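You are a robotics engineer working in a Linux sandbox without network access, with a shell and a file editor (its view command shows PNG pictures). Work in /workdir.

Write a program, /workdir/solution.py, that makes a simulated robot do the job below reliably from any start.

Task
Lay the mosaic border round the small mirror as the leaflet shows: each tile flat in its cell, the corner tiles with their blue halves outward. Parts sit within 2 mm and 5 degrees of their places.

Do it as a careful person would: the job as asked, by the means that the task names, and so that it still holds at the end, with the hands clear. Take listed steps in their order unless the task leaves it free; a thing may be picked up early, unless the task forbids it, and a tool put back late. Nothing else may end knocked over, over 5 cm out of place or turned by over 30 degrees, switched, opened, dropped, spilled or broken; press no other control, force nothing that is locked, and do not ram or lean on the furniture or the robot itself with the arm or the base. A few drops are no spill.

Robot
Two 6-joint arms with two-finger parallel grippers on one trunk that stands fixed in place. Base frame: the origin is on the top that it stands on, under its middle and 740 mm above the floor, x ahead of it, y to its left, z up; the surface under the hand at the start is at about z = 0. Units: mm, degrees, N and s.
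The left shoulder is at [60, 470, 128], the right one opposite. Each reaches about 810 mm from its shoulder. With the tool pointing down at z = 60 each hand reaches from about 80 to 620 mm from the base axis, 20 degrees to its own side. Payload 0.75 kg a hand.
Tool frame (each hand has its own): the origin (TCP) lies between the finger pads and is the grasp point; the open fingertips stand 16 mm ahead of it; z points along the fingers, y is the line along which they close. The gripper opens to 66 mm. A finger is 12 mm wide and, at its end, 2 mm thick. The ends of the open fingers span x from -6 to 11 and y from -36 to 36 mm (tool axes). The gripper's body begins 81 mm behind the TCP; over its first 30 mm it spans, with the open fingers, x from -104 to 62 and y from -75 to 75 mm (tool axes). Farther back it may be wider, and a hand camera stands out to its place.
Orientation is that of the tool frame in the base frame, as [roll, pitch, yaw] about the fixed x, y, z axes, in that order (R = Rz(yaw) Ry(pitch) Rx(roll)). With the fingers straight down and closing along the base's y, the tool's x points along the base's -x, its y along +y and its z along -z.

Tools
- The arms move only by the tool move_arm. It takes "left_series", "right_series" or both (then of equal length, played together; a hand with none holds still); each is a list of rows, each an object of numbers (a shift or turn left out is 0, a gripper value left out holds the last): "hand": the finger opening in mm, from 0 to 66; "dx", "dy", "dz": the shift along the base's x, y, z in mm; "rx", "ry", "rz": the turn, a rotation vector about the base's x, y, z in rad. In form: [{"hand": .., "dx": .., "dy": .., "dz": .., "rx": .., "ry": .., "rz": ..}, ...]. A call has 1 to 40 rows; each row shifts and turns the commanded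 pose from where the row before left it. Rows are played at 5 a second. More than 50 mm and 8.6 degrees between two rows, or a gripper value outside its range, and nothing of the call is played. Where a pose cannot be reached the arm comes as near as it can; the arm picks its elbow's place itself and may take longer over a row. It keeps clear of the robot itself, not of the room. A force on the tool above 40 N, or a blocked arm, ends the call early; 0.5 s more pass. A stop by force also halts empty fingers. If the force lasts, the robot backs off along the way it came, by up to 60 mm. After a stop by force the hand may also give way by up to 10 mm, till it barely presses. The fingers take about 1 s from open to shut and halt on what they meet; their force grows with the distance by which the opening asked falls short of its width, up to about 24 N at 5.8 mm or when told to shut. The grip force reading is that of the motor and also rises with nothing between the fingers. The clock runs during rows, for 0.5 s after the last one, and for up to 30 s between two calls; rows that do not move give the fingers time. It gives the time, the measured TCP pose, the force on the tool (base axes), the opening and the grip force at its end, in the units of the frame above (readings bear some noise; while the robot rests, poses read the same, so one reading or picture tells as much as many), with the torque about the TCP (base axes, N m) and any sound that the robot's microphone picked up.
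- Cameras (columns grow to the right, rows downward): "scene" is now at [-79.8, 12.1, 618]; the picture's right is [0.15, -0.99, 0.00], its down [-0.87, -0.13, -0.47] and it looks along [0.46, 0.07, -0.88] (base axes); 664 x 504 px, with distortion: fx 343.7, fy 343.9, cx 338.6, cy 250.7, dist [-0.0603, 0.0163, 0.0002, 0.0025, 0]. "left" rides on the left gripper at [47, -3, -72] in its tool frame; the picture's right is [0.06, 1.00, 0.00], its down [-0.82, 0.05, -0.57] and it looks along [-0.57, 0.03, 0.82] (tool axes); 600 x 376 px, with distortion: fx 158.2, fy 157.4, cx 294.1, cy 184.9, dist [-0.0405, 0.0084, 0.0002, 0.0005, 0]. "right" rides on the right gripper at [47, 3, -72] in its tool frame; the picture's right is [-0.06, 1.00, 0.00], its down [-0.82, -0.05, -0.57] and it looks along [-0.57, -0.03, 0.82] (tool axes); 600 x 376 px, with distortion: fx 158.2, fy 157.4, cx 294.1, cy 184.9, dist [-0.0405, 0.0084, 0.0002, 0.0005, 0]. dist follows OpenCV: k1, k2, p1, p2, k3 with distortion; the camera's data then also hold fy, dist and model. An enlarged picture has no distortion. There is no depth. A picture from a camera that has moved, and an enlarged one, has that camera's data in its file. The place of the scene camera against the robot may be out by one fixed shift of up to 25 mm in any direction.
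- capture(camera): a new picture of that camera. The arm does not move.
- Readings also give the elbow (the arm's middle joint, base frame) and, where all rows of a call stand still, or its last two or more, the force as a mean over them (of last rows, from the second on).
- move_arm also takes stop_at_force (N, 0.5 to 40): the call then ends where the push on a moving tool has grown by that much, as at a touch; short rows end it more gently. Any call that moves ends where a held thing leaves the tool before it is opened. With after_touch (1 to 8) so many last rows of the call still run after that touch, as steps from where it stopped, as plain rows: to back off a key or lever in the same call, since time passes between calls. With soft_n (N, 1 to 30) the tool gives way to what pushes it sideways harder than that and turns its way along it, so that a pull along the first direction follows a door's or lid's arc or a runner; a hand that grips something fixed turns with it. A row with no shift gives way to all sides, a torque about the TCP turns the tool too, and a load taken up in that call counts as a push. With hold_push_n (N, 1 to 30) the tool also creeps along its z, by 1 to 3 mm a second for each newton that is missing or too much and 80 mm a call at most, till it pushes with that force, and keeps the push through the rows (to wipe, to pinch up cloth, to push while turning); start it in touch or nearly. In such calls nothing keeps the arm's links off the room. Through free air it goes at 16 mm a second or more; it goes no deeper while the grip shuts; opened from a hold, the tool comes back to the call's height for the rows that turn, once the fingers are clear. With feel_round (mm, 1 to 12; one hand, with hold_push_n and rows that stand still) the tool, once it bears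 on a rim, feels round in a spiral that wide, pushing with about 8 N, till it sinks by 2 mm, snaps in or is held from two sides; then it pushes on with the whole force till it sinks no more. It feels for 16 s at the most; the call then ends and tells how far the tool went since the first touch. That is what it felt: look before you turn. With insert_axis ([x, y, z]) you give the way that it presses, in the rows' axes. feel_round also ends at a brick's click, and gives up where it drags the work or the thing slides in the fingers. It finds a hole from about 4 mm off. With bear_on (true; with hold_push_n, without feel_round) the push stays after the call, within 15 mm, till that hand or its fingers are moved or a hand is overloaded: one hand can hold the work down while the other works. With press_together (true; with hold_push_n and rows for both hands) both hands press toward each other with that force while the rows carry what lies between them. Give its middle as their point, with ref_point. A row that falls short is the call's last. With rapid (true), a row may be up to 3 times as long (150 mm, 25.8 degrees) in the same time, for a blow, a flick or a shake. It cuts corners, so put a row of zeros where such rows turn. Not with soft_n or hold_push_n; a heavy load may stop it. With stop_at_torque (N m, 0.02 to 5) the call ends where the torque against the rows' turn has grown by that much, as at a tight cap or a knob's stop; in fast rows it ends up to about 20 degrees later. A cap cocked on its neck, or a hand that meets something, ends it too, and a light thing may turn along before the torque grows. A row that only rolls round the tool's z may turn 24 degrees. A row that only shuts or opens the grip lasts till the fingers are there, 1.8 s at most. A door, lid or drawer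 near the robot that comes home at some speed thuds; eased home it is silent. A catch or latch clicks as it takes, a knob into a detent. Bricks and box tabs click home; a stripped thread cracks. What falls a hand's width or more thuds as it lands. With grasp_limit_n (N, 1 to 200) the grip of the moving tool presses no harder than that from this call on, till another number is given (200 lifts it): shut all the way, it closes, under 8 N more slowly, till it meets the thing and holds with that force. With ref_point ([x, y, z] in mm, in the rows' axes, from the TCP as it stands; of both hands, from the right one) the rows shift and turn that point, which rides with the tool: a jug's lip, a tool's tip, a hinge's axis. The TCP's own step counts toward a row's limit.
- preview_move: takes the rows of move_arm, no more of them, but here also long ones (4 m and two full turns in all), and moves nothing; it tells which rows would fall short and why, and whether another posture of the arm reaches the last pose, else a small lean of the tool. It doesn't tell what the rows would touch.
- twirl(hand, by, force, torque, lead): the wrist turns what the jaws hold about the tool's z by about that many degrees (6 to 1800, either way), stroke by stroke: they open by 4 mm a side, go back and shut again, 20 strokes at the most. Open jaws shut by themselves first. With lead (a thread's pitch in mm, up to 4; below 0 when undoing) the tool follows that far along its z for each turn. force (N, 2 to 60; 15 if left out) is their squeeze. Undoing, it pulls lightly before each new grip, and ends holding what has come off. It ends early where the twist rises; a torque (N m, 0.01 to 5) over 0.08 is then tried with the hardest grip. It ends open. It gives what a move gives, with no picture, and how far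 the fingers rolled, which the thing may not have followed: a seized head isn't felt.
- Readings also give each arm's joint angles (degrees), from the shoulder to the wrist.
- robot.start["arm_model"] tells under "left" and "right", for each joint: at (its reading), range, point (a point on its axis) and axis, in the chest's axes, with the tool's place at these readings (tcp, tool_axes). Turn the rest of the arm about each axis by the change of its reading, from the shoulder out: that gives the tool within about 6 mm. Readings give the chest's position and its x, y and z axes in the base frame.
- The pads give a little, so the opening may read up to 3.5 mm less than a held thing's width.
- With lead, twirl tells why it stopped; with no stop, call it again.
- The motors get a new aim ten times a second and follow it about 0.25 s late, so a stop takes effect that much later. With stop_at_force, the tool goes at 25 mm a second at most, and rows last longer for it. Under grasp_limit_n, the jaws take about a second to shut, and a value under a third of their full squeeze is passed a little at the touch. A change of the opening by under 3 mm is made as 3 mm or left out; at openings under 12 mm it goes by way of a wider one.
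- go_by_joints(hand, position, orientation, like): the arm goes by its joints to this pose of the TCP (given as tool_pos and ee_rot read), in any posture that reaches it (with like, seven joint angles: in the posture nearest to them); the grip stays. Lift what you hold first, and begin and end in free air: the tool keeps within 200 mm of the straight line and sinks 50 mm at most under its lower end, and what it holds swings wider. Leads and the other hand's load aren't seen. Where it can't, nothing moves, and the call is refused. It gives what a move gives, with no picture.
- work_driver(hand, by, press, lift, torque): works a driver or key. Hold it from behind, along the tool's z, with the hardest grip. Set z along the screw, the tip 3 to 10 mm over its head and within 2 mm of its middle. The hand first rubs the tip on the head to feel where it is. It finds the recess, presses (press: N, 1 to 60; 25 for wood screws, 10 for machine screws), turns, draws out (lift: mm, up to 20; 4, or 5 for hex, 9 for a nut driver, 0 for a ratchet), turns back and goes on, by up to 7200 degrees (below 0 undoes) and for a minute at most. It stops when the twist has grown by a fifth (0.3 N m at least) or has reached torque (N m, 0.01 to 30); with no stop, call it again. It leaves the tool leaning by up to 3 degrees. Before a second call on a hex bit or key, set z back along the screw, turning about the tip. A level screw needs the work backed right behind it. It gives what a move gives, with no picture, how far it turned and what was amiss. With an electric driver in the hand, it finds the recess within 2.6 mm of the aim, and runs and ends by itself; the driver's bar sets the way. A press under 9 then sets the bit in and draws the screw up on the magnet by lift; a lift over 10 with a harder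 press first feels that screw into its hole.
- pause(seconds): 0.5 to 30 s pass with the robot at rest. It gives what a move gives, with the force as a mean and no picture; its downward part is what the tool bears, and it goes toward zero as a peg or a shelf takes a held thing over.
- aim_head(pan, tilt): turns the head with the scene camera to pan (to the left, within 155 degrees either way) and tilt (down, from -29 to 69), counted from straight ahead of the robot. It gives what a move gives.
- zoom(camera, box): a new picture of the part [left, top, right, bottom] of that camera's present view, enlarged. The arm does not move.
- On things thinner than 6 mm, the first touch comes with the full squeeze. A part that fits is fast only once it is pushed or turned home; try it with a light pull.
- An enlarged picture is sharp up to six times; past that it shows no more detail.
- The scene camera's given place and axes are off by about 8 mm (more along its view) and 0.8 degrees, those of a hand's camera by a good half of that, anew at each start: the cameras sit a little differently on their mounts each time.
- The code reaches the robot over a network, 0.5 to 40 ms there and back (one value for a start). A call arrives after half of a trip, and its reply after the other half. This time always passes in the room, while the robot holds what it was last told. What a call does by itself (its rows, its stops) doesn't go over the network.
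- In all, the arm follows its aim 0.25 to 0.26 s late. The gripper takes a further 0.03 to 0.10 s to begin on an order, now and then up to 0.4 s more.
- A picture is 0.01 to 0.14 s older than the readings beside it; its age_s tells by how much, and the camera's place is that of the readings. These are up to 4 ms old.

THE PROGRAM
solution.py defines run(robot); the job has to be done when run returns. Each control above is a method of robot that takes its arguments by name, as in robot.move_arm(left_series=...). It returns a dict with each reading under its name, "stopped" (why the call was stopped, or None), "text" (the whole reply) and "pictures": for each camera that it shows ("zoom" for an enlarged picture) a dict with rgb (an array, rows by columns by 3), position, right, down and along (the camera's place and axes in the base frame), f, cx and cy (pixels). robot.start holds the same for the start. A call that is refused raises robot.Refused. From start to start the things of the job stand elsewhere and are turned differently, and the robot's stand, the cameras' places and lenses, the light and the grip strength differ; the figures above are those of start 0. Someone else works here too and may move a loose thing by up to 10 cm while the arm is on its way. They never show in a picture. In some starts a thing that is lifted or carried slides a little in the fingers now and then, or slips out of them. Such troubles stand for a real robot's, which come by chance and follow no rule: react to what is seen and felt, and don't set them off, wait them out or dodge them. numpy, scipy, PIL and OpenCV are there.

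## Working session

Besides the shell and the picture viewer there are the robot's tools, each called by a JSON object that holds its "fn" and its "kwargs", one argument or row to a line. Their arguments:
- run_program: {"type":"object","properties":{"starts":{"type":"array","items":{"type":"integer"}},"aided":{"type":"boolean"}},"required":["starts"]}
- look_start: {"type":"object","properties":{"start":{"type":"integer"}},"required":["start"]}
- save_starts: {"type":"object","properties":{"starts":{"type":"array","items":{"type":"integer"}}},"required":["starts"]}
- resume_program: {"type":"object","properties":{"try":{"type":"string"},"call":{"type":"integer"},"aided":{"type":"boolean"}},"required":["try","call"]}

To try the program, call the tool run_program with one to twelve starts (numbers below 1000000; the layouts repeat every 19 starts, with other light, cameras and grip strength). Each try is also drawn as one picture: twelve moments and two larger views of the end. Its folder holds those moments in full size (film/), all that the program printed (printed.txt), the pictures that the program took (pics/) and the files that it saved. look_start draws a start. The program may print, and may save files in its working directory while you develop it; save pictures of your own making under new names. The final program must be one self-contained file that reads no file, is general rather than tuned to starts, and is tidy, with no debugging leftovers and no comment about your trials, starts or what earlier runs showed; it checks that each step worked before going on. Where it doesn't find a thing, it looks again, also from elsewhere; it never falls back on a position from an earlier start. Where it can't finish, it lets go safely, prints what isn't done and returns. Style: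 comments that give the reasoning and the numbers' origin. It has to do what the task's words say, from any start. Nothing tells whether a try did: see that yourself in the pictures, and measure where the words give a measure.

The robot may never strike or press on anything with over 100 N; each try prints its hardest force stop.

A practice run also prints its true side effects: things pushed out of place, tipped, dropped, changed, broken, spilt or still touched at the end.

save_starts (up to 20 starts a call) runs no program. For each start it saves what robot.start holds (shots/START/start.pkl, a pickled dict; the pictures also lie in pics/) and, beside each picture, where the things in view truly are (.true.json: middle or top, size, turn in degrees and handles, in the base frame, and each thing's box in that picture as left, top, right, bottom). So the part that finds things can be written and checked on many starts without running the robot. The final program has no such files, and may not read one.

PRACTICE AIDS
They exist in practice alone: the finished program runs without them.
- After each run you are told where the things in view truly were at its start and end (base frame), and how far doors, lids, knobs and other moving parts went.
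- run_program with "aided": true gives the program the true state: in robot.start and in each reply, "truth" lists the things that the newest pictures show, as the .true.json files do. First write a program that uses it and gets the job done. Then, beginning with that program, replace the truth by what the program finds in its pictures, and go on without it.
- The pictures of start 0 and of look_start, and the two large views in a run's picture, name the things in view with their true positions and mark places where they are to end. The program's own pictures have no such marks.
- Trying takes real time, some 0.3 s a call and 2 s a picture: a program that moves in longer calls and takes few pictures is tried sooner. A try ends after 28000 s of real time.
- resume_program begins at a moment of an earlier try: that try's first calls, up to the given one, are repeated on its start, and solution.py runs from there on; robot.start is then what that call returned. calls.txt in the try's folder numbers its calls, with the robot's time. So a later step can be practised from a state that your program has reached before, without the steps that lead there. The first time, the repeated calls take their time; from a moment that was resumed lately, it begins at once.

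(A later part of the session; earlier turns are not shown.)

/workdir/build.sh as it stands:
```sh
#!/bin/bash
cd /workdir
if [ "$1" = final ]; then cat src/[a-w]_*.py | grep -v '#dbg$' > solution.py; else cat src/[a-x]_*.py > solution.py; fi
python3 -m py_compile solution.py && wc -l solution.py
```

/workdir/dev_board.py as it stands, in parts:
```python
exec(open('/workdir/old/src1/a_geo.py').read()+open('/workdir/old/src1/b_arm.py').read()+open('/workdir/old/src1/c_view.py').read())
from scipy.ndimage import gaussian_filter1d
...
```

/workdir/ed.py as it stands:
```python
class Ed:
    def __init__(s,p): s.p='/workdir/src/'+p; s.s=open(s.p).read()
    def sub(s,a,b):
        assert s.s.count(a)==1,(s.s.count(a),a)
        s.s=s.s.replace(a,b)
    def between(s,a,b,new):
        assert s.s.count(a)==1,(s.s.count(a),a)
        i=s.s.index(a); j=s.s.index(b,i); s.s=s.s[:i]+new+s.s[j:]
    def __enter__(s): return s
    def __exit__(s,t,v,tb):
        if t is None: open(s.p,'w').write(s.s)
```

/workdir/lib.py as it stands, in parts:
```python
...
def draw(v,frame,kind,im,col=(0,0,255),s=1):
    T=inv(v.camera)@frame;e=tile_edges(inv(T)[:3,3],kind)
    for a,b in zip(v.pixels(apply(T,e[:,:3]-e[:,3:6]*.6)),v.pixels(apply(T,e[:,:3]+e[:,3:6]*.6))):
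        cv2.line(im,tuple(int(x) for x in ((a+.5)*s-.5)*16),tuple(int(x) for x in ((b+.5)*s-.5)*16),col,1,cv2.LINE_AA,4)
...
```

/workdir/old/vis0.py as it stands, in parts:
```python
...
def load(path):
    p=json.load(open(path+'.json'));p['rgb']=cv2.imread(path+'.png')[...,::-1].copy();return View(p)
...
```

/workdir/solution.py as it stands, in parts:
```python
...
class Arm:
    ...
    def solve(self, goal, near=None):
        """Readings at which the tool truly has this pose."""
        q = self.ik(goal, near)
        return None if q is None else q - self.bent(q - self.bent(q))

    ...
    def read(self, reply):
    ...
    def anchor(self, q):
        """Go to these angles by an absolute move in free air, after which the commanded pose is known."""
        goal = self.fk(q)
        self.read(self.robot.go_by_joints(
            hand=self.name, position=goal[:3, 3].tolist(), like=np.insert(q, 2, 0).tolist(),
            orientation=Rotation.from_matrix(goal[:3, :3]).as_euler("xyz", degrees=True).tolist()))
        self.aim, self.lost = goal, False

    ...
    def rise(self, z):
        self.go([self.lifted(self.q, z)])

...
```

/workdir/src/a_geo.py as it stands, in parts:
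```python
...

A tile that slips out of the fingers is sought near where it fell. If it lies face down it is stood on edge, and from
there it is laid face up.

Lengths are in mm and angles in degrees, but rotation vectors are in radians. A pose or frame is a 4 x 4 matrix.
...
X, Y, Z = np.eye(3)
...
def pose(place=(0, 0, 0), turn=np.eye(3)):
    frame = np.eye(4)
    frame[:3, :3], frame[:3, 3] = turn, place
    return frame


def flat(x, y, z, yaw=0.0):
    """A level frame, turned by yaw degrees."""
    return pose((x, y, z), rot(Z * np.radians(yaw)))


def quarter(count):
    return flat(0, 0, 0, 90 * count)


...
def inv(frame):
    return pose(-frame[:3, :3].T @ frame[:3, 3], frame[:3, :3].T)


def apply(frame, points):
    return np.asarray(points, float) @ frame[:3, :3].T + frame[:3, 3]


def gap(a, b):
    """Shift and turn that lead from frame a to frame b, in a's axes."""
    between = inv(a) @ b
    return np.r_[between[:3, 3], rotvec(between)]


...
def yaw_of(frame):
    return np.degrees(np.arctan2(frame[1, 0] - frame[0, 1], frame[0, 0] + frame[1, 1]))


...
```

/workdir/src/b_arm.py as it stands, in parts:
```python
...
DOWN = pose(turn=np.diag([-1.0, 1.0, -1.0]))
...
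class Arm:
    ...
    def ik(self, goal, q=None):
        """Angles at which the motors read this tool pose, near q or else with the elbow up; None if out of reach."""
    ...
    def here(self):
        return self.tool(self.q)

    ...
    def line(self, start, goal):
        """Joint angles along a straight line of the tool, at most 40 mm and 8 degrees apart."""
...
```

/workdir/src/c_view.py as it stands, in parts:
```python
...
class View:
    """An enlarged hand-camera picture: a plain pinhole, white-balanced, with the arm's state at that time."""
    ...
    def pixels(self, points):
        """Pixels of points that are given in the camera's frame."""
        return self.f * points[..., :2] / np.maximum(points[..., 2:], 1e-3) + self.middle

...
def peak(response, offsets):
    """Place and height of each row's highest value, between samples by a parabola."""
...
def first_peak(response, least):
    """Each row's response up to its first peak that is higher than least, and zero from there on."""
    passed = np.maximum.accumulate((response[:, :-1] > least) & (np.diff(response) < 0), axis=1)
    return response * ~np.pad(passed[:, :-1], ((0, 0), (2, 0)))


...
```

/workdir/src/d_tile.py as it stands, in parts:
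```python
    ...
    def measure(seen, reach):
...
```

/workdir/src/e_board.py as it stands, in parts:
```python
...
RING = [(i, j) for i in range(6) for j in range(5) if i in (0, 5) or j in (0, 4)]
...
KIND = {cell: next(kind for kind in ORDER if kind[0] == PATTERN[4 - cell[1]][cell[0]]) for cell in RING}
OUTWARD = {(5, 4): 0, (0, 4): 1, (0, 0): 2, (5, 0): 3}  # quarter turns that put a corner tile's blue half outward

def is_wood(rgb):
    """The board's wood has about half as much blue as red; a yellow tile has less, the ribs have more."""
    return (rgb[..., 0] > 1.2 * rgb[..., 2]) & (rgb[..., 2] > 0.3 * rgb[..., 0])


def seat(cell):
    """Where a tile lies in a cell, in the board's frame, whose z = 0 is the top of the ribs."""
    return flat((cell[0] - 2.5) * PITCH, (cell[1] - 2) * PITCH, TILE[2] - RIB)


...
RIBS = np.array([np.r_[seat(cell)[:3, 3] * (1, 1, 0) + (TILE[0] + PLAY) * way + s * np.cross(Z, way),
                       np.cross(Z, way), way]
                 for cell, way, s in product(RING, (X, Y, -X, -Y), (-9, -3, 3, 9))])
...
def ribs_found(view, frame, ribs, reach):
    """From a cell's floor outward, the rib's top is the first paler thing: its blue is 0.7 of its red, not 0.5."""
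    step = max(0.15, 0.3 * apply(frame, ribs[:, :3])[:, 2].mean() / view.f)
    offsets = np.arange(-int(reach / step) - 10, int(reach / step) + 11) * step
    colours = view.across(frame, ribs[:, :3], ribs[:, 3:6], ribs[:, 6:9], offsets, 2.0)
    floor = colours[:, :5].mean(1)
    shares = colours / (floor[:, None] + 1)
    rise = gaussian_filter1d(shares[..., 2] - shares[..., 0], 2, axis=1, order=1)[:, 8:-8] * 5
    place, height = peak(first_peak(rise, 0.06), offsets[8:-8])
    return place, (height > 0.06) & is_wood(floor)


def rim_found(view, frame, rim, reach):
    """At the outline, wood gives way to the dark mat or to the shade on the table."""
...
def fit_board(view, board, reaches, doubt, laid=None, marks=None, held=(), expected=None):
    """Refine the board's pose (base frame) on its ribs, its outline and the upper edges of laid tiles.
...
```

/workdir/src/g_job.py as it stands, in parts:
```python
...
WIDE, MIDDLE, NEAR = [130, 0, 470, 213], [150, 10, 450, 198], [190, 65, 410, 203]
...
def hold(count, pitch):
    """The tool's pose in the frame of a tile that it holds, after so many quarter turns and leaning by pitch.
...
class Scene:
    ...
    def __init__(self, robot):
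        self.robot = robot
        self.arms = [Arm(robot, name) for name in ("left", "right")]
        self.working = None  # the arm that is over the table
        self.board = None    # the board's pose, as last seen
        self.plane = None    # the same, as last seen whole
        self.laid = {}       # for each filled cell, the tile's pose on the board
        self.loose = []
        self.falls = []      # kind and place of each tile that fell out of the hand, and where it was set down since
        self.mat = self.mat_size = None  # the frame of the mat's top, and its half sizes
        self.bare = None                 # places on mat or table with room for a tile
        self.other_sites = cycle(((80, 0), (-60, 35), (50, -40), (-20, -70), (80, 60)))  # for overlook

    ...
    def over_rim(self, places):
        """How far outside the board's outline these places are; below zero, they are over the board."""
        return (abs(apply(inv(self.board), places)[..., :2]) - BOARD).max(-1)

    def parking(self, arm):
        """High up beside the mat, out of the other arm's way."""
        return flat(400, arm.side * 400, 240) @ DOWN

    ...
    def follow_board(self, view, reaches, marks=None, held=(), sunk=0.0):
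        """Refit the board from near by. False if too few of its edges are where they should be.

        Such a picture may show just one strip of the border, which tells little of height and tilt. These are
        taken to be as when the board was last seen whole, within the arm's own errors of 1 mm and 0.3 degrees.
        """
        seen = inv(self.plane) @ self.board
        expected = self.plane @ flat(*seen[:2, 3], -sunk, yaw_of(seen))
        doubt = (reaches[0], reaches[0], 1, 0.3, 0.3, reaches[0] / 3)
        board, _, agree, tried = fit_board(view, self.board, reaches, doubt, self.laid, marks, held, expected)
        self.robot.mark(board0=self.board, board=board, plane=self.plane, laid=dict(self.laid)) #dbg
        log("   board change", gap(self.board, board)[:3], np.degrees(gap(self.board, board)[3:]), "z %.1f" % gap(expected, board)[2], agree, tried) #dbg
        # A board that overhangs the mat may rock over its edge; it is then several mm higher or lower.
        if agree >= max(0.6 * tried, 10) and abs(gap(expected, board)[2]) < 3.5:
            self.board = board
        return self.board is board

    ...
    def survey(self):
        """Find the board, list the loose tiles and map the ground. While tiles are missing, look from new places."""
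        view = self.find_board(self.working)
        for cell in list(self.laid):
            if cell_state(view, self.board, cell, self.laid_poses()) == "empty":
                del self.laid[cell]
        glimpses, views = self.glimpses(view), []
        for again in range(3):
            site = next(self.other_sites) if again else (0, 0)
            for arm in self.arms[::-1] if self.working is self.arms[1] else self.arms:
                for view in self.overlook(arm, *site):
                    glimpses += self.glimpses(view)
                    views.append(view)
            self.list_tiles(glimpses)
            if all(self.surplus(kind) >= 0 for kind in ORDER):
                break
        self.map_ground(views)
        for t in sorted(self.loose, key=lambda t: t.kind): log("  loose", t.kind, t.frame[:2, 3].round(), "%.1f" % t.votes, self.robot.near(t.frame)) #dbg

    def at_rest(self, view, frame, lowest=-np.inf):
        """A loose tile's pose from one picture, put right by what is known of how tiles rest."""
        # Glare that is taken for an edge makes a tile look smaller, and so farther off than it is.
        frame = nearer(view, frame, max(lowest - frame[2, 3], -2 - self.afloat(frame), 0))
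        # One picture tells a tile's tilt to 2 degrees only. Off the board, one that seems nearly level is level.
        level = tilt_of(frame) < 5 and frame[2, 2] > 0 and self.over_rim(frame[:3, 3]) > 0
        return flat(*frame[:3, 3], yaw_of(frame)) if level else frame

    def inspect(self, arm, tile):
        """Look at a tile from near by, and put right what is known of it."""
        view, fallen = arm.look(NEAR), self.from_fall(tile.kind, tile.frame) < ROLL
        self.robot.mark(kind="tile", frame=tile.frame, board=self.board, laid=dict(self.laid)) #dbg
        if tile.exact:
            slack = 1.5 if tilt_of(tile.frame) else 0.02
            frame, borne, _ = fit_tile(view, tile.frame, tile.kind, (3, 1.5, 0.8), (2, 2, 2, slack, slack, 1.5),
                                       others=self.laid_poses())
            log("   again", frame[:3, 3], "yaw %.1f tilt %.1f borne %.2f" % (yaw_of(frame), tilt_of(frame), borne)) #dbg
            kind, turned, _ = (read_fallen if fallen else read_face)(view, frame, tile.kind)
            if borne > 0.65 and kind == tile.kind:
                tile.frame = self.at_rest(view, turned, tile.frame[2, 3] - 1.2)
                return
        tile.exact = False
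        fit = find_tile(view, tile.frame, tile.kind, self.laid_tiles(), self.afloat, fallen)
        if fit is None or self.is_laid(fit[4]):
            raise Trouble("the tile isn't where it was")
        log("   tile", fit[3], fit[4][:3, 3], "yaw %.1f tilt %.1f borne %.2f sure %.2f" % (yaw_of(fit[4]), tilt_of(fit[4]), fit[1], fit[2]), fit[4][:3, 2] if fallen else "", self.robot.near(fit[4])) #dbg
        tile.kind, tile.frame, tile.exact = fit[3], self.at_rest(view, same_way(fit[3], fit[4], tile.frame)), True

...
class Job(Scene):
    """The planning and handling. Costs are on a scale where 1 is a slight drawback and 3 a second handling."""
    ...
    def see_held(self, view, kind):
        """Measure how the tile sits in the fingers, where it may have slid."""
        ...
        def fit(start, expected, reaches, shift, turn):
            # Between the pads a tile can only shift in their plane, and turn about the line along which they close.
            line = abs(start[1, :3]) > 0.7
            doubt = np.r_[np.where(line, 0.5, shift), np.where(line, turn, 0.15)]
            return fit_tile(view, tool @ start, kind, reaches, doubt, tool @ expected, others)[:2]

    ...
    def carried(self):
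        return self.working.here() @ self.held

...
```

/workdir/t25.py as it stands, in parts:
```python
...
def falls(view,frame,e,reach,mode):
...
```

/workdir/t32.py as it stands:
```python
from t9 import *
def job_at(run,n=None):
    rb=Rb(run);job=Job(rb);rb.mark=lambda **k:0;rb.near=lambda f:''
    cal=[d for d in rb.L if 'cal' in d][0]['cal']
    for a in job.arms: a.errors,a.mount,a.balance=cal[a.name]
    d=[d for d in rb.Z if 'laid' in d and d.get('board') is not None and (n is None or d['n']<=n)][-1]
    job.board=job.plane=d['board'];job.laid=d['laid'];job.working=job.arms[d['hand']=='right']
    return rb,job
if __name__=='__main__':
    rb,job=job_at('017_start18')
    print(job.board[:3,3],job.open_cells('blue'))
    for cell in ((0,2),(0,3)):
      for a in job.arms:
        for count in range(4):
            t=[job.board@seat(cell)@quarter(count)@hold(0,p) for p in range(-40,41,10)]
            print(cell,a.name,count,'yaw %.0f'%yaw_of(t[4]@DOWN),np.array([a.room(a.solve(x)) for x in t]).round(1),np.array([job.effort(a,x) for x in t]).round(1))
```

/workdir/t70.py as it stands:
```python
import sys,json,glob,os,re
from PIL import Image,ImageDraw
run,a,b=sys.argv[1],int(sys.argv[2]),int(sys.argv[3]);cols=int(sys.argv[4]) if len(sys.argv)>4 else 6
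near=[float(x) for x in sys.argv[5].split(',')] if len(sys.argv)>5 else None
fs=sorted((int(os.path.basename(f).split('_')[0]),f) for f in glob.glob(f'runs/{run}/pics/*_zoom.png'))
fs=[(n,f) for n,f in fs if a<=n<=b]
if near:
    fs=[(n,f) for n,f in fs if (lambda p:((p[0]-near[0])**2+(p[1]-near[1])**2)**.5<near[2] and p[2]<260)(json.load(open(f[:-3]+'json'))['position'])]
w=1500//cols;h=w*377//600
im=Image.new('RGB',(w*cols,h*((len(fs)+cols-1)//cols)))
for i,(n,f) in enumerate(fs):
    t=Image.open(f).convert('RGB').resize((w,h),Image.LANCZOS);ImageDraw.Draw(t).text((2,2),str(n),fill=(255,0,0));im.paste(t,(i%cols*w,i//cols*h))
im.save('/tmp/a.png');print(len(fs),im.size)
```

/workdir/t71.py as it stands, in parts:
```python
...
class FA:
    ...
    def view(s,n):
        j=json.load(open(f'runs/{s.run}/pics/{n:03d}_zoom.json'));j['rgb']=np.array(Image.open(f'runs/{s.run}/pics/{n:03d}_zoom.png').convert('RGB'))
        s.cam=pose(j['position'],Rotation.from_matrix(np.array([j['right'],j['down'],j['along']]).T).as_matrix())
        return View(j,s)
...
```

```bash
cd /workdir && ./build.sh
```

```text
1910 solution.py
```

{"fn": "run_program", "kwargs": {
  "starts": [1917,1914],
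  "aided": true
}}

```text
start 1917: the program ran to its end; ended at 1013 s after 931 calls; force stops 0; side effects: none; picture: runs/031_start1917/film.png
truly, at the start (base frame, mm): small mirror board middle [335.0, 8.0, 17.0], turned -90.0 degrees; two-colour corner tile middle [439.0, 286.0, 16.0], turned 121.0 degrees; two-colour corner tile middle [405.0, -213.0, 16.0], turned -91.0 degrees; two-colour corner tile middle [309.0, -198.0, 16.0], turned -100.0 degrees; two-colour corner tile middle [217.0, 204.0, 16.0], turned 74.0 degrees; teal mosaic tile middle [405.0, 229.0, 16.0], turned 88.0 degrees; yellow mosaic tile middle [323.0, 332.0, 16.0], turned -6.0 degrees; blue mosaic tile middle [448.0, -42.0, 16.0], turned 80.0 degrees; teal mosaic tile middle [466.0, -242.0, 11.0], turned 170.0 degrees; yellow mosaic tile middle [160.0, 72.0, 6.0], turned 54.0 degrees; blue mosaic tile middle [450.0, 342.0, 12.0], turned -16.0 degrees; white mosaic tile middle [438.0, 177.0, 16.0], turned -111.0 degrees; teal mosaic tile middle [303.0, -293.0, 16.0], turned 150.0 degrees; yellow mosaic tile middle [134.0, -126.0, 6.0], turned 35.0 degrees; blue mosaic tile middle [335.0, 229.0, 16.0], turned -86.0 degrees; teal mosaic tile middle [301.0, 174.0, 16.0], turned 94.0 degrees
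truly, at the end (base frame, mm): small mirror board middle [335.0, 8.0, 17.0], turned -90.0 degrees; two-colour corner tile middle [273.0, 86.0, 28.0], turned -90.0 degrees; two-colour corner tile middle [396.0, -70.0, 28.0], turned 90.0 degrees; two-colour corner tile middle [273.0, -70.0, 28.0], turned 0.0 degrees; two-colour corner tile middle [397.0, 86.0, 28.0], turned 180.0 degrees; teal mosaic tile middle [272.0, -38.0, 28.0], turned 90.0 degrees; yellow mosaic tile middle [304.0, 86.0, 28.0], turned -180.0 degrees; blue mosaic tile middle [273.0, -8.0, 28.0], turned 90.0 degrees; teal mosaic tile middle [397.0, -39.0, 28.0], turned 0.0 degrees; yellow mosaic tile middle [273.0, 23.0, 28.0], turned 180.0 degrees; blue mosaic tile middle [336.0, 85.0, 28.0], turned -90.0 degrees; white mosaic tile middle [365.0, 85.0, 28.0], turned 0.0 degrees; teal mosaic tile middle [273.0, 55.0, 28.0], turned -179.0 degrees; yellow mosaic tile middle [365.0, -70.0, 28.0], turned 90.0 degrees; blue mosaic tile middle [397.0, 24.0, 28.0], turned -90.0 degrees; teal mosaic tile middle [398.0, 54.0, 28.0], turned -180.0 degrees
The border is laid.

start 1914: the program ran to its end; ended at 813 s after 780 calls; force stops 0; side effects: none; picture: runs/031_start1914/film.png
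truly, at the start (base frame, mm): small mirror board middle [255.0, 27.0, 17.0], turned -179.0 degrees; two-colour corner tile middle [267.0, 249.0, 16.0], turned -114.0 degrees; two-colour corner tile middle [408.0, -86.0, 16.0], turned 141.0 degrees; two-colour corner tile middle [335.0, -213.0, 16.0], turned -81.0 degrees; two-colour corner tile middle [228.0, 340.0, 13.0], turned 59.0 degrees; teal mosaic tile middle [394.0, 93.0, 16.0], turned 155.0 degrees; yellow mosaic tile middle [453.0, 264.0, 16.0], turned -49.0 degrees; blue mosaic tile middle [439.0, -155.0, 16.0], turned -107.0 degrees; teal mosaic tile middle [280.0, -231.0, 16.0], turned -175.0 degrees; yellow mosaic tile middle [109.0, 116.0, 6.0], turned 68.0 degrees; blue mosaic tile middle [321.0, 331.0, 16.0], turned 139.0 degrees; white mosaic tile middle [443.0, 35.0, 16.0], turned -100.0 degrees; teal mosaic tile middle [428.0, -309.0, 16.0], turned 159.0 degrees; yellow mosaic tile middle [315.0, -132.0, 16.0], turned 151.0 degrees; blue mosaic tile middle [326.0, 218.0, 16.0], turned 8.0 degrees; teal mosaic tile middle [285.0, 152.0, 16.0], turned 124.0 degrees
truly, at the end (base frame, mm): small mirror board middle [255.0, 27.0, 17.0], turned -179.0 degrees; two-colour corner tile middle [331.0, 91.0, 28.0], turned -179.0 degrees; two-colour corner tile middle [334.0, -33.0, 28.0], turned 91.0 degrees; two-colour corner tile middle [176.0, 87.0, 28.0], turned -88.0 degrees; two-colour corner tile middle [179.0, -36.0, 28.0], turned 1.0 degrees; teal mosaic tile middle [207.0, 88.0, 28.0], turned -88.0 degrees; yellow mosaic tile middle [332.0, 59.0, 28.0], turned -179.0 degrees; blue mosaic tile middle [271.0, -35.0, 28.0], turned 1.0 degrees; teal mosaic tile middle [210.0, -36.0, 28.0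], turned 1.0 degrees; yellow mosaic tile middle [268.0, 90.0, 28.0], turned 91.0 degrees; blue mosaic tile middle [239.0, 89.0, 28.0], turned 1.0 degrees; white mosaic tile middle [333.0, -2.0, 28.0], turned 1.0 degrees; teal mosaic tile middle [303.0, -34.0, 28.0], turned -89.0 degrees; yellow mosaic tile middle [240.0, -36.0, 28.0], turned -179.0 degrees; blue mosaic tile middle [178.0, 26.0, 28.0], turned 91.0 degrees; teal mosaic tile middle [300.0, 90.0, 28.0], turned -179.0 degrees
The border is laid.
```

```bash
cd /workdir && sed -n 1,22p t63.py; grep -n -A32 "^white" runs/031_start1917/dbg.txt | cut -c1-190 | sed -n 1,26p; grep -A2 calibrated runs/031_start1917/dbg.txt
```

```text
from t32 import *
import re
def truths(run):
    L=pickle.load(open(f'runs/{run}/log.pkl','rb'));out=[]
    for d in L:
        for t in d.get('truth') or []:
            if 'tile' in t['name'] and t['tilt']>60: out.append((d['n'],t))
    return out
def mat_of(run,job):
    m=re.search(r'mat \[ *([-\d.]+) +([-\d.]+)\] \[ *([-\d.]+) +([-\d.]+)\] ([-\d.]+) top ([-\d.]+)',open(f'runs/{run}/dbg.txt').read());v=list(map(float,m.groups()))
    job.mat,job.mat_size=flat(v[0],v[1],v[5],v[4]),np.array(v[2:4])/2
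if __name__=='__main__':
  ims=[]
  for run,lo,hi,p,kind in (('025_start1902',191,9999,(246,119),'corner'),('025_start57',284,9999,(372,125),'teal'),('025_start57',416,9999,(414,182),'teal'),('025_start61',599,9999,(202,74),'teal'),('025_start65',287,720,(346,-100),'teal'),('025_start65',988,9999,(198,138),'blue')):
    rb,job=job_at(run,lo);mat_of(run,job)
    for d in [d for d in rb.Z if lo<d['n']<hi and d['kind']=='tile' and np.linalg.norm(d['frame'][:2,3]-p)<35][:6]:
        v=view(d,job.arms[d['hand']=='right']);job.board=d['board'];job.laid=d['laid']
        f=find_tile(v,d['frame'],kind,job.laid_tiles(),job.afloat,True)
        print(run,d['n'],kind,p,'prior',d['frame'][:3,3],'->',f and ('%.1f b%.2f s%.2f %s'%f[:4],f[4][:3,3],f[4][:3,2]))
        im=bgr(v)
        if f: draw(v,f[4],f[3],im)
        cv2.putText(im,'%s %d'%(run[9:],d['n']),(130,110),0,.5,(0,0,255),1);ims.append(im[90:300,120:440])
622:white [440.32 174.63  16.5 ] call 823
623-  plan left 0.2 True tool yaw -111 tilt 0
624-   tile white [439.27 175.72  16.63] yaw 68.1 tilt 0.6 borne 0.97 sure 1.00  TRUE white d 2 tilt 0 z [10.0, 21.0]
625-   again [439.11 175.76  16.66] yaw 68.2 tilt 0.0 borne 0.94
626-   gripped 27.0 off [-0.75 -1.14  0.92]
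627-      fits 0.73 ['0.74']
628-   held [ 1.7   0.54 15.37] change [-1.07 -0.54 -1.29] [0.03 0.04 0.13] borne 0.73 open 27.0
629-  lay (0, 3) 3
630-   held [ 2.12  0.02 14.73] change [0.42 0.52 0.64] [0.03 0.25 0.03] borne 0.85 open 27.0
631-   board change [-0.27 -1.65  0.12] [0.11 0.09 0.11] z -0.1 40 48
632-   mark (0, 4) [-0.07  1.82] was [ 0.07 -0.15] 0.98 6.8
633-   mark (1, 4) [0.5  0.97] was [0.48 0.56] 0.57 6.4
634-   mark (0, 1) [-0.09  0.29] was [-0.09  0.29] 0.00 0.0
635-   mark (2, 4) [-0.56  2.44] was [-0.35  0.25] 0.86 13.8
636-   mark (0, 2) [-0.33  1.92] was [0.2  0.71] 0.79 11.2
637-   held [ 2.34  0.02 14.48] change [ 0.22 -0.    0.25] [ 0.02  0.07 -0.02] borne 0.82 open 27.0
638-   board change [0.  0.8 0.5] [-0.06  0.16 -0.05] z 0.4 23 23
639-   low [-0.68 -1.32  4.31  0.32 -0.16  0.08]
640-      fits 0.68 ['0.77']
641-   held [ 2.22  0.03 15.01] change [-0.11 -0.01 -0.53] [-0.06 -0.13 -0.09] borne 0.68 open 27.0
642-   board change [ 0.2   0.61 -0.16] [-0.03  0.01  0.05] z 0.2 22 23
643-   low [ 0.17  0.14  3.9   0.7  -0.33 -0.18]
644-   held [ 1.88  0.02 14.99] change [-0.34  0.01  0.02] [ 0.06 -0.21  0.1 ] borne 0.77 open 27.0
645-   board change [-0.22  0.41 -0.65] [-0.03  0.04  0.2 ] z 0.2 23 23
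646-   down [-0.62 -0.56  0.01  0.13 -0.02 -0.2 ] out 0.67 top 0.05 push -1.5
647-   board change [ 0.11 -0.23  0.66] [ 0.17 -0.51 -0.14] z 0.2 85 85
calibrated [335.15   7.22  25.51] -90.35836838723334 0.19996031558008076 [0.28 0.39 0.24 0.31 0.74 0.42 0.54 0.67 0.53 0.58 0.2  0.35]
    [ 1.53 -0.19  0.18 -3.31 -1.09  2.12  0.07 -0.04] [ 45.43  -0.04 -66.84]
    [-0.98 -0.15 -0.18  2.1   1.12  0.73  0.25  0.02] [ 43.24   5.7  -65.68]
```

```bash
cd /workdir && sed -n 1,14p t32.py | cut -c1-260; cat > t72.py <<'EOF'
from t63 import *
import json,lib
from PIL import Image
def rview(run,n,arm,opening=27.):
    j=json.load(open(f'runs/{run}/pics/{n:03d}_zoom.json'));j['rgb']=np.array(Image.open(f'runs/{run}/pics/{n:03d}_zoom.png').convert('RGB'))
    cam=pose(j['position'],Rotation.from_matrix(np.array([j['right'],j['down'],j['along']]).T).as_matrix())
    arm.q=arm.ik(cam@inv(arm.given_mount));arm.opening=opening;return View(j,arm)
def show(v,board,laid,held=(),s=2):
    im=bgr(v,s);T=inv(v.camera)@board
    for a,b in zip(v.pixels(apply(T,RIBS[:,:3]-RIBS[:,3:6]*.8)),v.pixels(apply(T,RIBS[:,:3]+RIBS[:,3:6]*.8))):
        if abs(a).max()<2000: cv2.line(im,tuple(int(x) for x in ((a+.5)*s-.5)*16),tuple(int(x) for x in ((b+.5)*s-.5)*16),(0,255,0),1,cv2.LINE_AA,4)
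    for c,f in laid.items():
        if (inv(v.camera)@board@f)[2,3]>50: draw(v,board@f,KIND[c],im,(255,0,255),s)
    for h in held: draw(v,h,'white',im,(0,0,255),s)
    return im
if __name__=='__main__':
    rb,job=job_at('031_start1917');d=[d for d in rb.Z if d['kind']=='both' and d['n']>823][0]
    arm=job.arms[0];job.working=arm;job.board=job.plane=d['board0'];job.laid=dict(d['laid']);job.laid={c:seat(c)@quarter(OUTWARD.get(c,0)) for c in job.laid}
    class R:
        log=[]
        def mark(s,**k):pass
        def near(s,f):return ''
    job.robot=R();job.held=inv(hold(0,0));job.gripped=None
    run='030_start1917';job.see_held(rview(run,788,arm),'white');ims=[]
    for n,re_ in ((790,(6,3,1.5,.8)),(794,(2,1.2,.8))):
        v=rview(run,n,arm);job.see_held(v,'white');job.follow_board(v,re_,None,[job.carried()]);print(n,(inv(job.board)@job.carried()-seat((0,3)))[:3,3])
        ims.append(show(v,job.board,job.laid,[job.carried()])[:,300:900])
    cv2.imwrite('/tmp/a.png',np.hstack(ims))
EOF
python3 t72.py
```

```text
from t9 import *
def job_at(run,n=None):
    rb=Rb(run);job=Job(rb);rb.mark=lambda **k:0;rb.near=lambda f:''
    cal=[d for d in rb.L if 'cal' in d][0]['cal']
    for a in job.arms: a.errors,a.mount,a.balance=cal[a.name]
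    d=[d for d in rb.Z if 'laid' in d and d.get('board') is not None and (n is None or d['n']<=n)][-1]
    job.board=job.plane=d['board'];job.laid=d['laid'];job.working=job.arms[d['hand']=='right']
    return rb,job
if __name__=='__main__':
    rb,job=job_at('017_start18')
    print(job.board[:3,3],job.open_cells('blue'))
    for cell in ((0,2),(0,3)):
      for a in job.arms:
        for count in range(4):
      fits 0.72 ['0.73']
   held [ 0.87  0.47 18.27] change [ 1.13  0.47 -3.27] [-0.    0.1   0.08] borne 0.72 open 27.0
   held [ 1.09  0.04 17.79] change [-0.22 -0.43  0.48] [-0.01 -0.07  0.03] borne 0.91 open 27.0
   board change [-0.32 -2.24  0.28] [ 0.15 -0.11  0.02] z 0.3 40 49
790 [ 1.   34.91 21.28]
   held [ 1.18 -0.   17.93] change [-0.08 -0.04 -0.14] [ 0.02  0.06 -0.02] borne 0.77 open 27.0
   board change [-0.11  2.08  0.18] [-0.26  0.12  0.33] z 0.5 25 30
794 [0.94 0.12 8.26]
```

View /tmp/a.png

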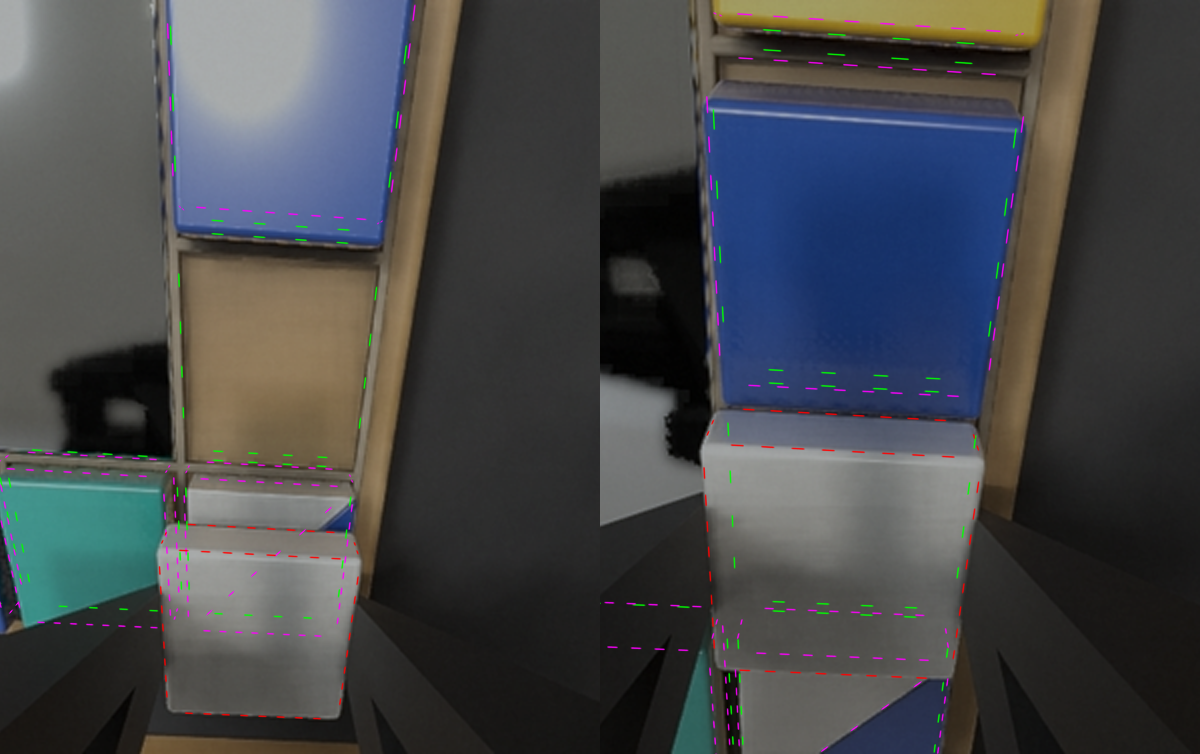

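```bash
cd /workdir && cat > t73.py <<'EOF'
from t72 import *
rb,job=job_at('031_start1917');d=[d for d in rb.Z if d['kind']=='both' and d['n']>823][0]
arm=job.arms[0];B=d['board0'];laid={c:seat(c)@quarter(OUTWARD.get(c,0)) for c in d['laid']}
v=rview('030_start1917',790,arm);held=[arm.here()@pose((1.1,0,17.8))@DOWN]
fe=lib.fit_edges
def spy(frame,measure,reaches,expected,doubt):
    def m(f,r):
        rows=measure(f,r);y=rows[abs(rows[:,3])>.7];print('reach',r,'shift',gap(inv(v.camera)@B,f)[:3],'across-strip edges (x,y,z,found):',[tuple(np.round([*a[:3],a[7]-a[1]],1).tolist()) for a in y][:22]);return rows
    return fe(frame,m,reaches,expected,doubt)
lib.fit_edges=spy
print(fit_board(v,B,(6,3,1.5),(6,6,1,.3,.3,2),laid,None,held)[2:]);lib.fit_edges=fe
for dy in (-3,-1.5,0,1.5,3):
    f=fit_board(v,B@pose(Y*dy),(1.5,.8),(6,6,1,.3,.3,2),laid,None,held,B);print(dy,gap(B,f[0])[:3],f[2:])
EOF
python3 t73.py | cut -c1-620
```

```text
reach 6 shift [0. 0. 0.] across-strip edges (x,y,z,found): [(-68.5, 45.8, 0.0, 0.0), (-74.5, 45.8, 0.0, 0.1), (-80.5, 45.8, 0.0, 0.1), (-86.5, 45.8, 0.0, -0.0), (-86.5, 16.2, 0.0, -2.3), (-80.5, 16.2, 0.0, -2.3), (-74.5, 16.2, 0.0, -2.3), (-68.5, 16.2, 0.0, -2.2)]
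reach 3 shift [-0.33 -2.1   0.81] across-strip edges (x,y,z,found): [(-68.5, 45.8, 0.0, 2.1), (-74.5, 45.8, 0.0, 2.1), (-80.5, 45.8, 0.0, 2.1), (-86.5, 45.8, 0.0, 2.1), (-86.5, 16.2, 0.0, -0.0), (-80.5, 16.2, 0.0, -0.0), (-74.5, 16.2, 0.0, -0.0), (-68.5, 16.2, 0.0, -0.0)]
reach 1.5 shift [-0.34 -2.21  0.69] across-strip edges (x,y,z,found): [(-86.5, 16.2, 0.0, -0.0), (-80.5, 16.2, 0.0, -0.0), (-74.5, 16.2, 0.0, 0.0), (-67.0, 48.1, 8.9, 1.4), (-79.0, 48.1, 8.9, 1.4), (-85.0, 48.1, 8.9, 1.4), (-87.5, 52.0, 9.0, 0.9)]
(31, 49)
-3 [-0.32 -2.24  0.28] (40, 49)
-1.5 [-0.31 -2.24  0.28] (40, 49)
0 [-0.32 -0.03  0.47] (46, 50)
1.5 [-0.32 -0.02  0.46] (45, 50)
3 [-0.33  1.94  0.43] (34, 45)
```

```bash
cd /workdir; cp -r src old/src_029; cat > /tmp/e1.py <<'EOF'
from ed import Ed
with Ed('e_board.py') as e:
    e.sub('''    place, height = peak(first_peak(rise, 0.06), offsets[8:-8])
    return place, (height > 0.06) & is_wood(floor)
''','''    place, height = peak(first_peak(rise, 0.06), offsets[8:-8])
    # A rib in deep shade is passed over, and the next pale thing is then a tile or the mirror: neither is brownish.
    top = colours[np.arange(len(ribs)), np.searchsorted(offsets, place + 0.6).clip(max=len(offsets) - 1)]
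    return place, (height > 0.06) & is_wood(floor) & (top[:, 0] > RB * top[:, 2])
''')
    e.sub('''def is_wood(''','''RB = 1.1
def is_wood(''')
EOF
PYTHONPATH=.:$PYTHONPATH python3 /tmp/e1.py; cat > t74.py <<'EOF'
from t63 import *
import glob,lib,sys
from multiprocessing import Pool
def refit(v,d,reaches,held,rb_,multi):
    lib.RB=rb_;B,P=d['board0'],d['plane'];seen=inv(P)@B;ex=P@flat(*seen[:2,3],0,yaw_of(seen));doubt=(reaches[0],reaches[0],1,.3,.3,reaches[0]/3)
    F=[fit_board(v,B,reaches,doubt,d['laid'],None,held,ex)]
    if multi: F+=[fit_board(v,s,(1.5,.8),doubt,d['laid'],None,held,ex) for s in [F[0][0]@pose(2.2*w) for w in (X,Y,-X,-Y)]]
    sc=[f[2]-.5*f[3]+(2 if i==0 else 0) for i,f in enumerate(F)]
    return F[int(np.argmax(sc))]
def one(run):
    try: rb,job=job_at(run)
    except Exception as e: return []
    out=[]
    for i,d in enumerate(rb.Z):
        if 'board0' not in d or 'plane' not in d: continue
        if d['kind']=='both' and d['box']==MIDDLE: reaches=(6,3,1.5,.8)
        elif d['kind']=='laid': reaches=(4,2,1,.8)
        else: continue
        arm=job.arms[d['hand']=='right'];v=view(d,arm);held=[arm.here()@d['held']] if d['kind']=='both' else []
        c=arm.here()[:3,3]*(1,1,0)+Z*24;p=apply(inv(d['board0']),c)
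        R=[refit(v,d,reaches,held,*o) for o in ((0,0),(1.1,0),(0,1),(1.1,1))]
        nx=rb.Z[i+1] if i+1<len(rb.Z) else {}
        ref=nx['board'] if 'board0' in nx else d['board0']
        w=lambda F:apply(inv(ref),apply(F,p))[:2]-p[:2]
        out.append((run,d['n'],d['kind'],[w(r[0]) for r in R],[r[2:] for r in R],w(d['board0'])))
    return out
if __name__=='__main__':
    runs=[os.path.basename(r) for p in ('020','021','022','029','031') for r in sorted(glob.glob(f'runs/{p}_start*'))]
    R=sum(Pool(4).map(one,runs),[]);pickle.dump(R,open('/tmp/r74.pkl','wb'))
    for k in('both','laid'):
        E=np.array([[np.linalg.norm(w) for w in r[3]] for r in R if r[2]==k]);print(k,len(E),'rms',np.sqrt((E**2).mean(0)),'>1.5:',(E>1.5).sum(0),'>2:',(E>2).sum(0),'agree share',np.mean([[a/max(t,1) for a,t in r[4]] for r in R if r[2]==k],0),'rejected',np.sum([[a<max(.6*t,10) for a,t in r[4]] for r in R if r[2]==k],0))
    for r in R:
        if max(np.linalg.norm(w-r[3][0]) for w in r[3])>.9: print(r[0][1:],r[1],r[2],*[np.round(w,1) for w in r[3]],r[4][0],r[4][3],'pred',np.round(r[5],1))
EOF
sed -i 's/^import glob,lib,sys/import glob,lib,sys,os/' t74.py; time python3 t74.py | cut -c1-170 | head -40
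```

```text
both 419 rms [0.45 0.45 0.47 0.47] >1.5: [0 0 1 1] >2: [0 0 1 1] agree share [0.97 0.97 0.97 0.97] rejected [0 0 0 0]
laid 1060 rms [0.82 0.82 0.81 0.82] >1.5: [60 59 61 61] >2: [23 21 23 23] agree share [0.97 0.97 0.97 0.97] rejected [10  9  3  3]
21_start32 1354 laid [ 0.3 -3.5] [ 0.3 -3.5] [ 0.2 -0.1] [ 0.2 -0.1] (17, 30) (26, 29) pred [0. 0.]
21_start34 646 laid [-0.6 -0.7] [-0.3  0.4] [-0.1  0.4] [-0.3  0.4] (35, 44) (38, 43) pred [0. 0.]
21_start34 698 both [ 0.  -0.2] [-0.1  1. ] [-0.   1.2] [-0.1  1. ] (30, 36) (32, 36) pred [0.2 1.1]
21_start34 774 laid [ 0.8 -1.7] [ 0.8 -1.7] [ 0.4 -0.5] [ 0.4 -0.5] (56, 64) (60, 64) pred [ 0.3 -0.4]
22_start38 761 both [-0.2  0.5] [-0.2 -0.7] [-0.2 -0.7] [-0.2 -0.7] (37, 43) (42, 47) pred [ 0.1 -1.3]
22_start38 785 laid [-1.1 -0.5] [-1.1 -0.5] [ 1.2 -0.5] [ 1.2 -0.5] (71, 93) (91, 91) pred [-0.2 -0.4]
22_start48 447 laid [1.1 0.5] [1.  0.5] [-0.3  0.2] [-0.3  0.2] (67, 83) (76, 80) pred [ 0.3 -0. ]
22_start48 736 laid [-0.5 -0. ] [-0.5 -0. ] [-2.7  0. ] [-2.7  0. ] (67, 94) (87, 93) pred [-2.9  0.3]
22_start48 738 laid [ 0.6 -0.1] [ 0.6 -0.1] [-2.5 -0. ] [-2.5 -0. ] (32, 54) (55, 55) pred [-0. -0.]
29_start65 830 both [0.  0.4] [0.  0.4] [2.3 0.4] [2.3 0.4] (36, 44) (42, 47) pred [1.8 0.1]
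29_start65 861 laid [ 0.1 -0.1] [ 0.1 -0.1] [1.2 0. ] [1.2 0. ] (30, 67) (31, 63) pred [0. 0.]
29_start65 1383 laid [ 0.6 -2.1] [ 0.1 -0.2] [ 0.  -0.2] [ 0.1 -0.2] (29, 41) (37, 43) pred [ 0. -0.]
29_start65 1457 laid [0.2 0.1] [ 1.4 -0.4] [3.  0.1] [ 1.4 -0.4] (57, 86) (69, 94) pred [3.  0.1]
29_start65 1459 laid [-1.2  0.9] [-1.2  0.9] [2.3 0.7] [2.3 0.7] (31, 59) (50, 62) pred [0. 0.]
29_start65 1463 laid [0.  0.3] [ 0.9 -0.1] [3.  0.4] [2.6 0.3] (69, 92) (74, 96) pred [2.7 0.2]
29_start65 1465 laid [-0.8  0.4] [-0.7  0.3] [2.9 0.2] [2.9 0.2] (32, 59) (49, 63) pred [0. 0.]
29_start65 1471 laid [-3.   0.5] [-3.2  0.5] [-0.7  0.7] [-4.   3.3] (27, 83) (33, 86) pred [0. 0.]
29_start65 1481 laid [-0. -3.] [-0. -3.] [ 0.2 -0.8] [ 0.2 -0.8] (26, 72) (47, 72) pred [0. 0.]
29_start65 1489 laid [-3.  -1.3] [ 0.8 -1.3] [ 0.8 -1.3] [ 0.8 -1.3] (27, 71) (45, 70) pred [0. 0.]
29_start65 1495 laid [-5.2 -2.4] [-5.2 -2.4] [-3.4 -1.1] [-3.4 -1.1] (17, 70) (27, 69) pred [0. 0.]
29_start65 1501 laid [-0.4 -2.4] [-0.4 -2.4] [ 0.2 -0.5] [ 0.2 -0.5] (30, 74) (46, 72) pred [0. 0.]
31_start1917 833 both [-0.1 -0.9] [-0.1  1.2] [-0.1 -0.9] [-0.1  1.2] (40, 48) (40, 44) pred [0.3 0.9]
real	4m35.810s
user	8m40.141s
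sys	0m1.341s
```

```bash
cd /workdir && cat > /tmp/e1.py <<'EOF'
from ed import Ed
with Ed('e_board.py') as e:
    e.sub('''RB = 1.1
''','')
    e.sub('top[:, 0] > RB * top[:, 2]','top[:, 0] > 1.1 * top[:, 2]')
with Ed('g_job.py') as e:
    e.sub('''        board, _, agree, tried = fit_board(view, self.board, reaches, doubt, self.laid, marks, held, expected)
''','''        known = doubt, self.laid, marks, held, expected
        fits = [fit_board(view, self.board, reaches, *known)]
        if reaches[0] > 2:
            # A wide search may take a tile's edge for the rib that is 2.2 mm short of it. The fit that is so far off
            # to some side then agrees with more edges, by more than the two or so that chance gives.
            fits += [fit_board(view, fits[0][0] @ pose(2.2 * way), (1.5, 0.8), *known) for way in (X, Y, -X, -Y)]
        board, _, agree, tried = max(fits, key=lambda fit: fit[2] - 0.5 * fit[3] + 2 * (fit is fits[0]))
        log("   RIVAL", gap(fits[0][0], board)[:3], fits[0][2:]) if abs(gap(fits[0][0], board)[:2]).max() > 0.9 else None #dbg
''')
    e.sub('''                del self.laid[cell]
''','''                self.falls.append((KIND[cell], (self.board @ self.laid.pop(cell))[:2, 3]))
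''')
    e.sub('''                tile.frame = self.at_rest(view, turned, tile.frame[2, 3] - 1.2)
                return
''','''                tile.frame = self.at_rest(view, turned, tile.frame[2, 3] - 1.2)
                return
            # A press on its edge flips a tile up, so one that is amiss on the board may lie any way too.
            if self.over_rim(tile.frame[:3, 3]) < 0:
                self.falls.append((tile.kind, tile.frame[:2, 3]))
                fallen = True
''')
    e.sub('''        self.falls = []      # kind and place of each tile that fell out of the hand, and where it was set down since
''','''        self.falls = []      # kind and place of each tile that fell or was tipped, and where it was set down since
''')
with Ed('a_geo.py') as e:
    e.sub('''A tile that slips out of the fingers is sought near where it fell. If it lies face down it is stood on edge, and from
there it is laid face up.
''','''A tile that slips out of the fingers, or is tipped out of its cell, is sought near where that happened. If it lies face
down it is stood on edge, and from there it is laid face up.
''')
EOF
PYTHONPATH=.:$PYTHONPATH python3 /tmp/e1.py; ./build.sh final; awk 'length>120 {print FILENAME": "FNR": "length}' solution.py
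cat > t75.py <<'EOF'
import pickle,base64,zlib
L=pickle.load(open('runs/031_start1917/log.pkl','rb'))
cal=[d for d in L if 'cal' in d][0]['cal'];last=[d for d in L if d.get('board') is not None and 'laid' in d][-1]
blob=base64.b64encode(zlib.compress(pickle.dumps((L[0],cal,last['board'],last['laid'])))).decode()
open('/tmp/hook.py','w').write('''

# dev only: resume with a known calibration
import base64,zlib
_S,_cal,_B,_laid=pickle.loads(zlib.decompress(base64.b64decode("%s")))
_init=Job.__init__
def _ji(self,robot):
    now=robot.start;robot.start=dict(_S,pictures=_S['cams']);_init(self,robot)
    for a in self.arms: a.read(now);a.errors,a.mount,a.balance=_cal[a.name]
def _begin(self):
    for a in self.arms:
        a.aim=a.pose;a.rise(130);a.anchor(a.solve(self.parking(a)))
    self.board=self.plane=_B;self.laid={c:seat(c)@quarter(OUTWARD.get(c,0)) for c in RING};self.working=self.arms[0]
    keep=dict(self.laid);self.survey();log('after survey',len(self.laid),self.falls);self.laid=keep;self.falls=[];self.loose=[]
Job.__init__=_ji;Job.begin=_begin
'''%blob)
EOF
python3 t75.py; cat src/[a-x]_*.py /tmp/hook.py > solution.py; python3 -m py_compile solution.py; awk '$2>1085 && $2<1135 && $4=="zoom"' runs/030_start1917/calls.txt | tr '\n' ';'; python3 t70.py 030_start1917 905 990 8
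```

```text
1844 solution.py
973 1085.8 s zoom;975 1087.4 s zoom;977 1088.8 s zoom;981 1095.7 s zoom;984 1099.3 s zoom;986 1102.3 s zoom;988 1103.9 s zoom;990 1105.3 s zoom;993 1110.7 s zoom;995 1112.3 s zoom;997 1113.7 s zoom;999 1116.6 s zoom;1001 1118.6 s zoom;1003 1120.0 s zoom;1006 1126.4 s zoom;1008 1128.0 s zoom;1010 1129.6 s zoom;1012 1134.9 s zoom;26 (1496, 468)
```

View /tmp/a.png

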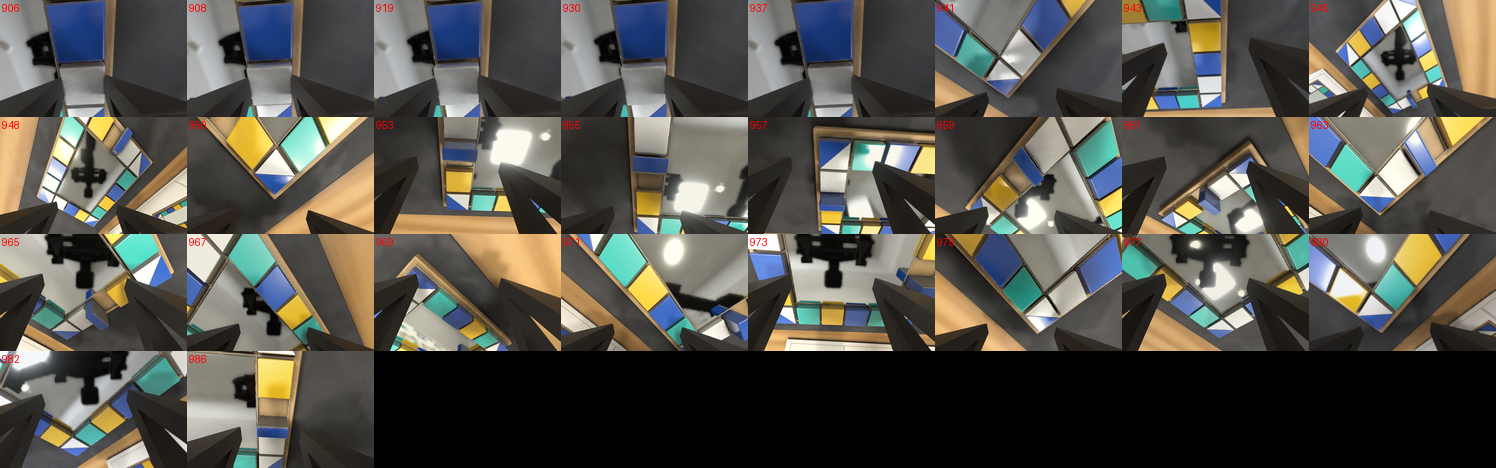

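{"fn": "resume_program", "kwargs": {
  "try": "030_start1917",
  "call": 977,
  "aided": true
}}

```text
start 1917: the program ran to its end; ended at 1292 s after 141 calls; force stops 0; side effects: none; picture: runs/032_start1917/film.png
truly, at the start (base frame, mm): small mirror board middle [335.0, 8.0, 17.0], turned -90.0 degrees; two-colour corner tile middle [439.0, 286.0, 16.0], turned 121.0 degrees; two-colour corner tile middle [405.0, -213.0, 16.0], turned -91.0 degrees; two-colour corner tile middle [309.0, -198.0, 16.0], turned -100.0 degrees; two-colour corner tile middle [217.0, 204.0, 16.0], turned 74.0 degrees; teal mosaic tile middle [405.0, 229.0, 16.0], turned 88.0 degrees; yellow mosaic tile middle [323.0, 332.0, 16.0], turned -6.0 degrees; blue mosaic tile middle [448.0, -42.0, 16.0], turned 80.0 degrees; teal mosaic tile middle [466.0, -242.0, 11.0], turned 170.0 degrees; yellow mosaic tile middle [160.0, 72.0, 6.0], turned 54.0 degrees; blue mosaic tile middle [450.0, 342.0, 12.0], turned -16.0 degrees; white mosaic tile middle [438.0, 177.0, 16.0], turned -111.0 degrees; teal mosaic tile middle [303.0, -293.0, 16.0], turned 150.0 degrees; yellow mosaic tile middle [134.0, -126.0, 6.0], turned 35.0 degrees; blue mosaic tile middle [335.0, 229.0, 16.0], turned -86.0 degrees; teal mosaic tile middle [301.0, 174.0, 16.0], turned 94.0 degrees
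truly, at the end (base frame, mm): small mirror board middle [335.0, 8.0, 17.0], turned -90.0 degrees; two-colour corner tile middle [273.0, 86.0, 28.0], turned -90.0 degrees; two-colour corner tile middle [397.0, -70.0, 28.0], turned 90.0 degrees; two-colour corner tile middle [273.0, -70.0, 28.0], turned 0.0 degrees; two-colour corner tile middle [396.0, 86.0, 28.0], turned -180.0 degrees; teal mosaic tile middle [272.0, -38.0, 28.0], turned 90.0 degrees; yellow mosaic tile middle [304.0, 86.0, 28.0], turned -180.0 degrees; blue mosaic tile middle [273.0, -8.0, 28.0], turned 90.0 degrees; teal mosaic tile middle [397.0, -38.0, 28.0], turned 0.0 degrees; yellow mosaic tile middle [272.0, 23.0, 28.0], turned -180.0 degrees; blue mosaic tile middle [334.0, 86.0, 28.0], turned 90.0 degrees; white mosaic tile middle [365.0, 86.0, 28.0], turned -180.0 degrees; teal mosaic tile middle [272.0, 54.0, 28.0], turned 180.0 degrees; yellow mosaic tile middle [365.0, -70.0, 28.0], turned 90.0 degrees; blue mosaic tile middle [397.0, 23.0, 28.0], turned -90.0 degrees; teal mosaic tile middle [396.0, 54.0, 28.0], turned -180.0 degrees
The border is laid.
```

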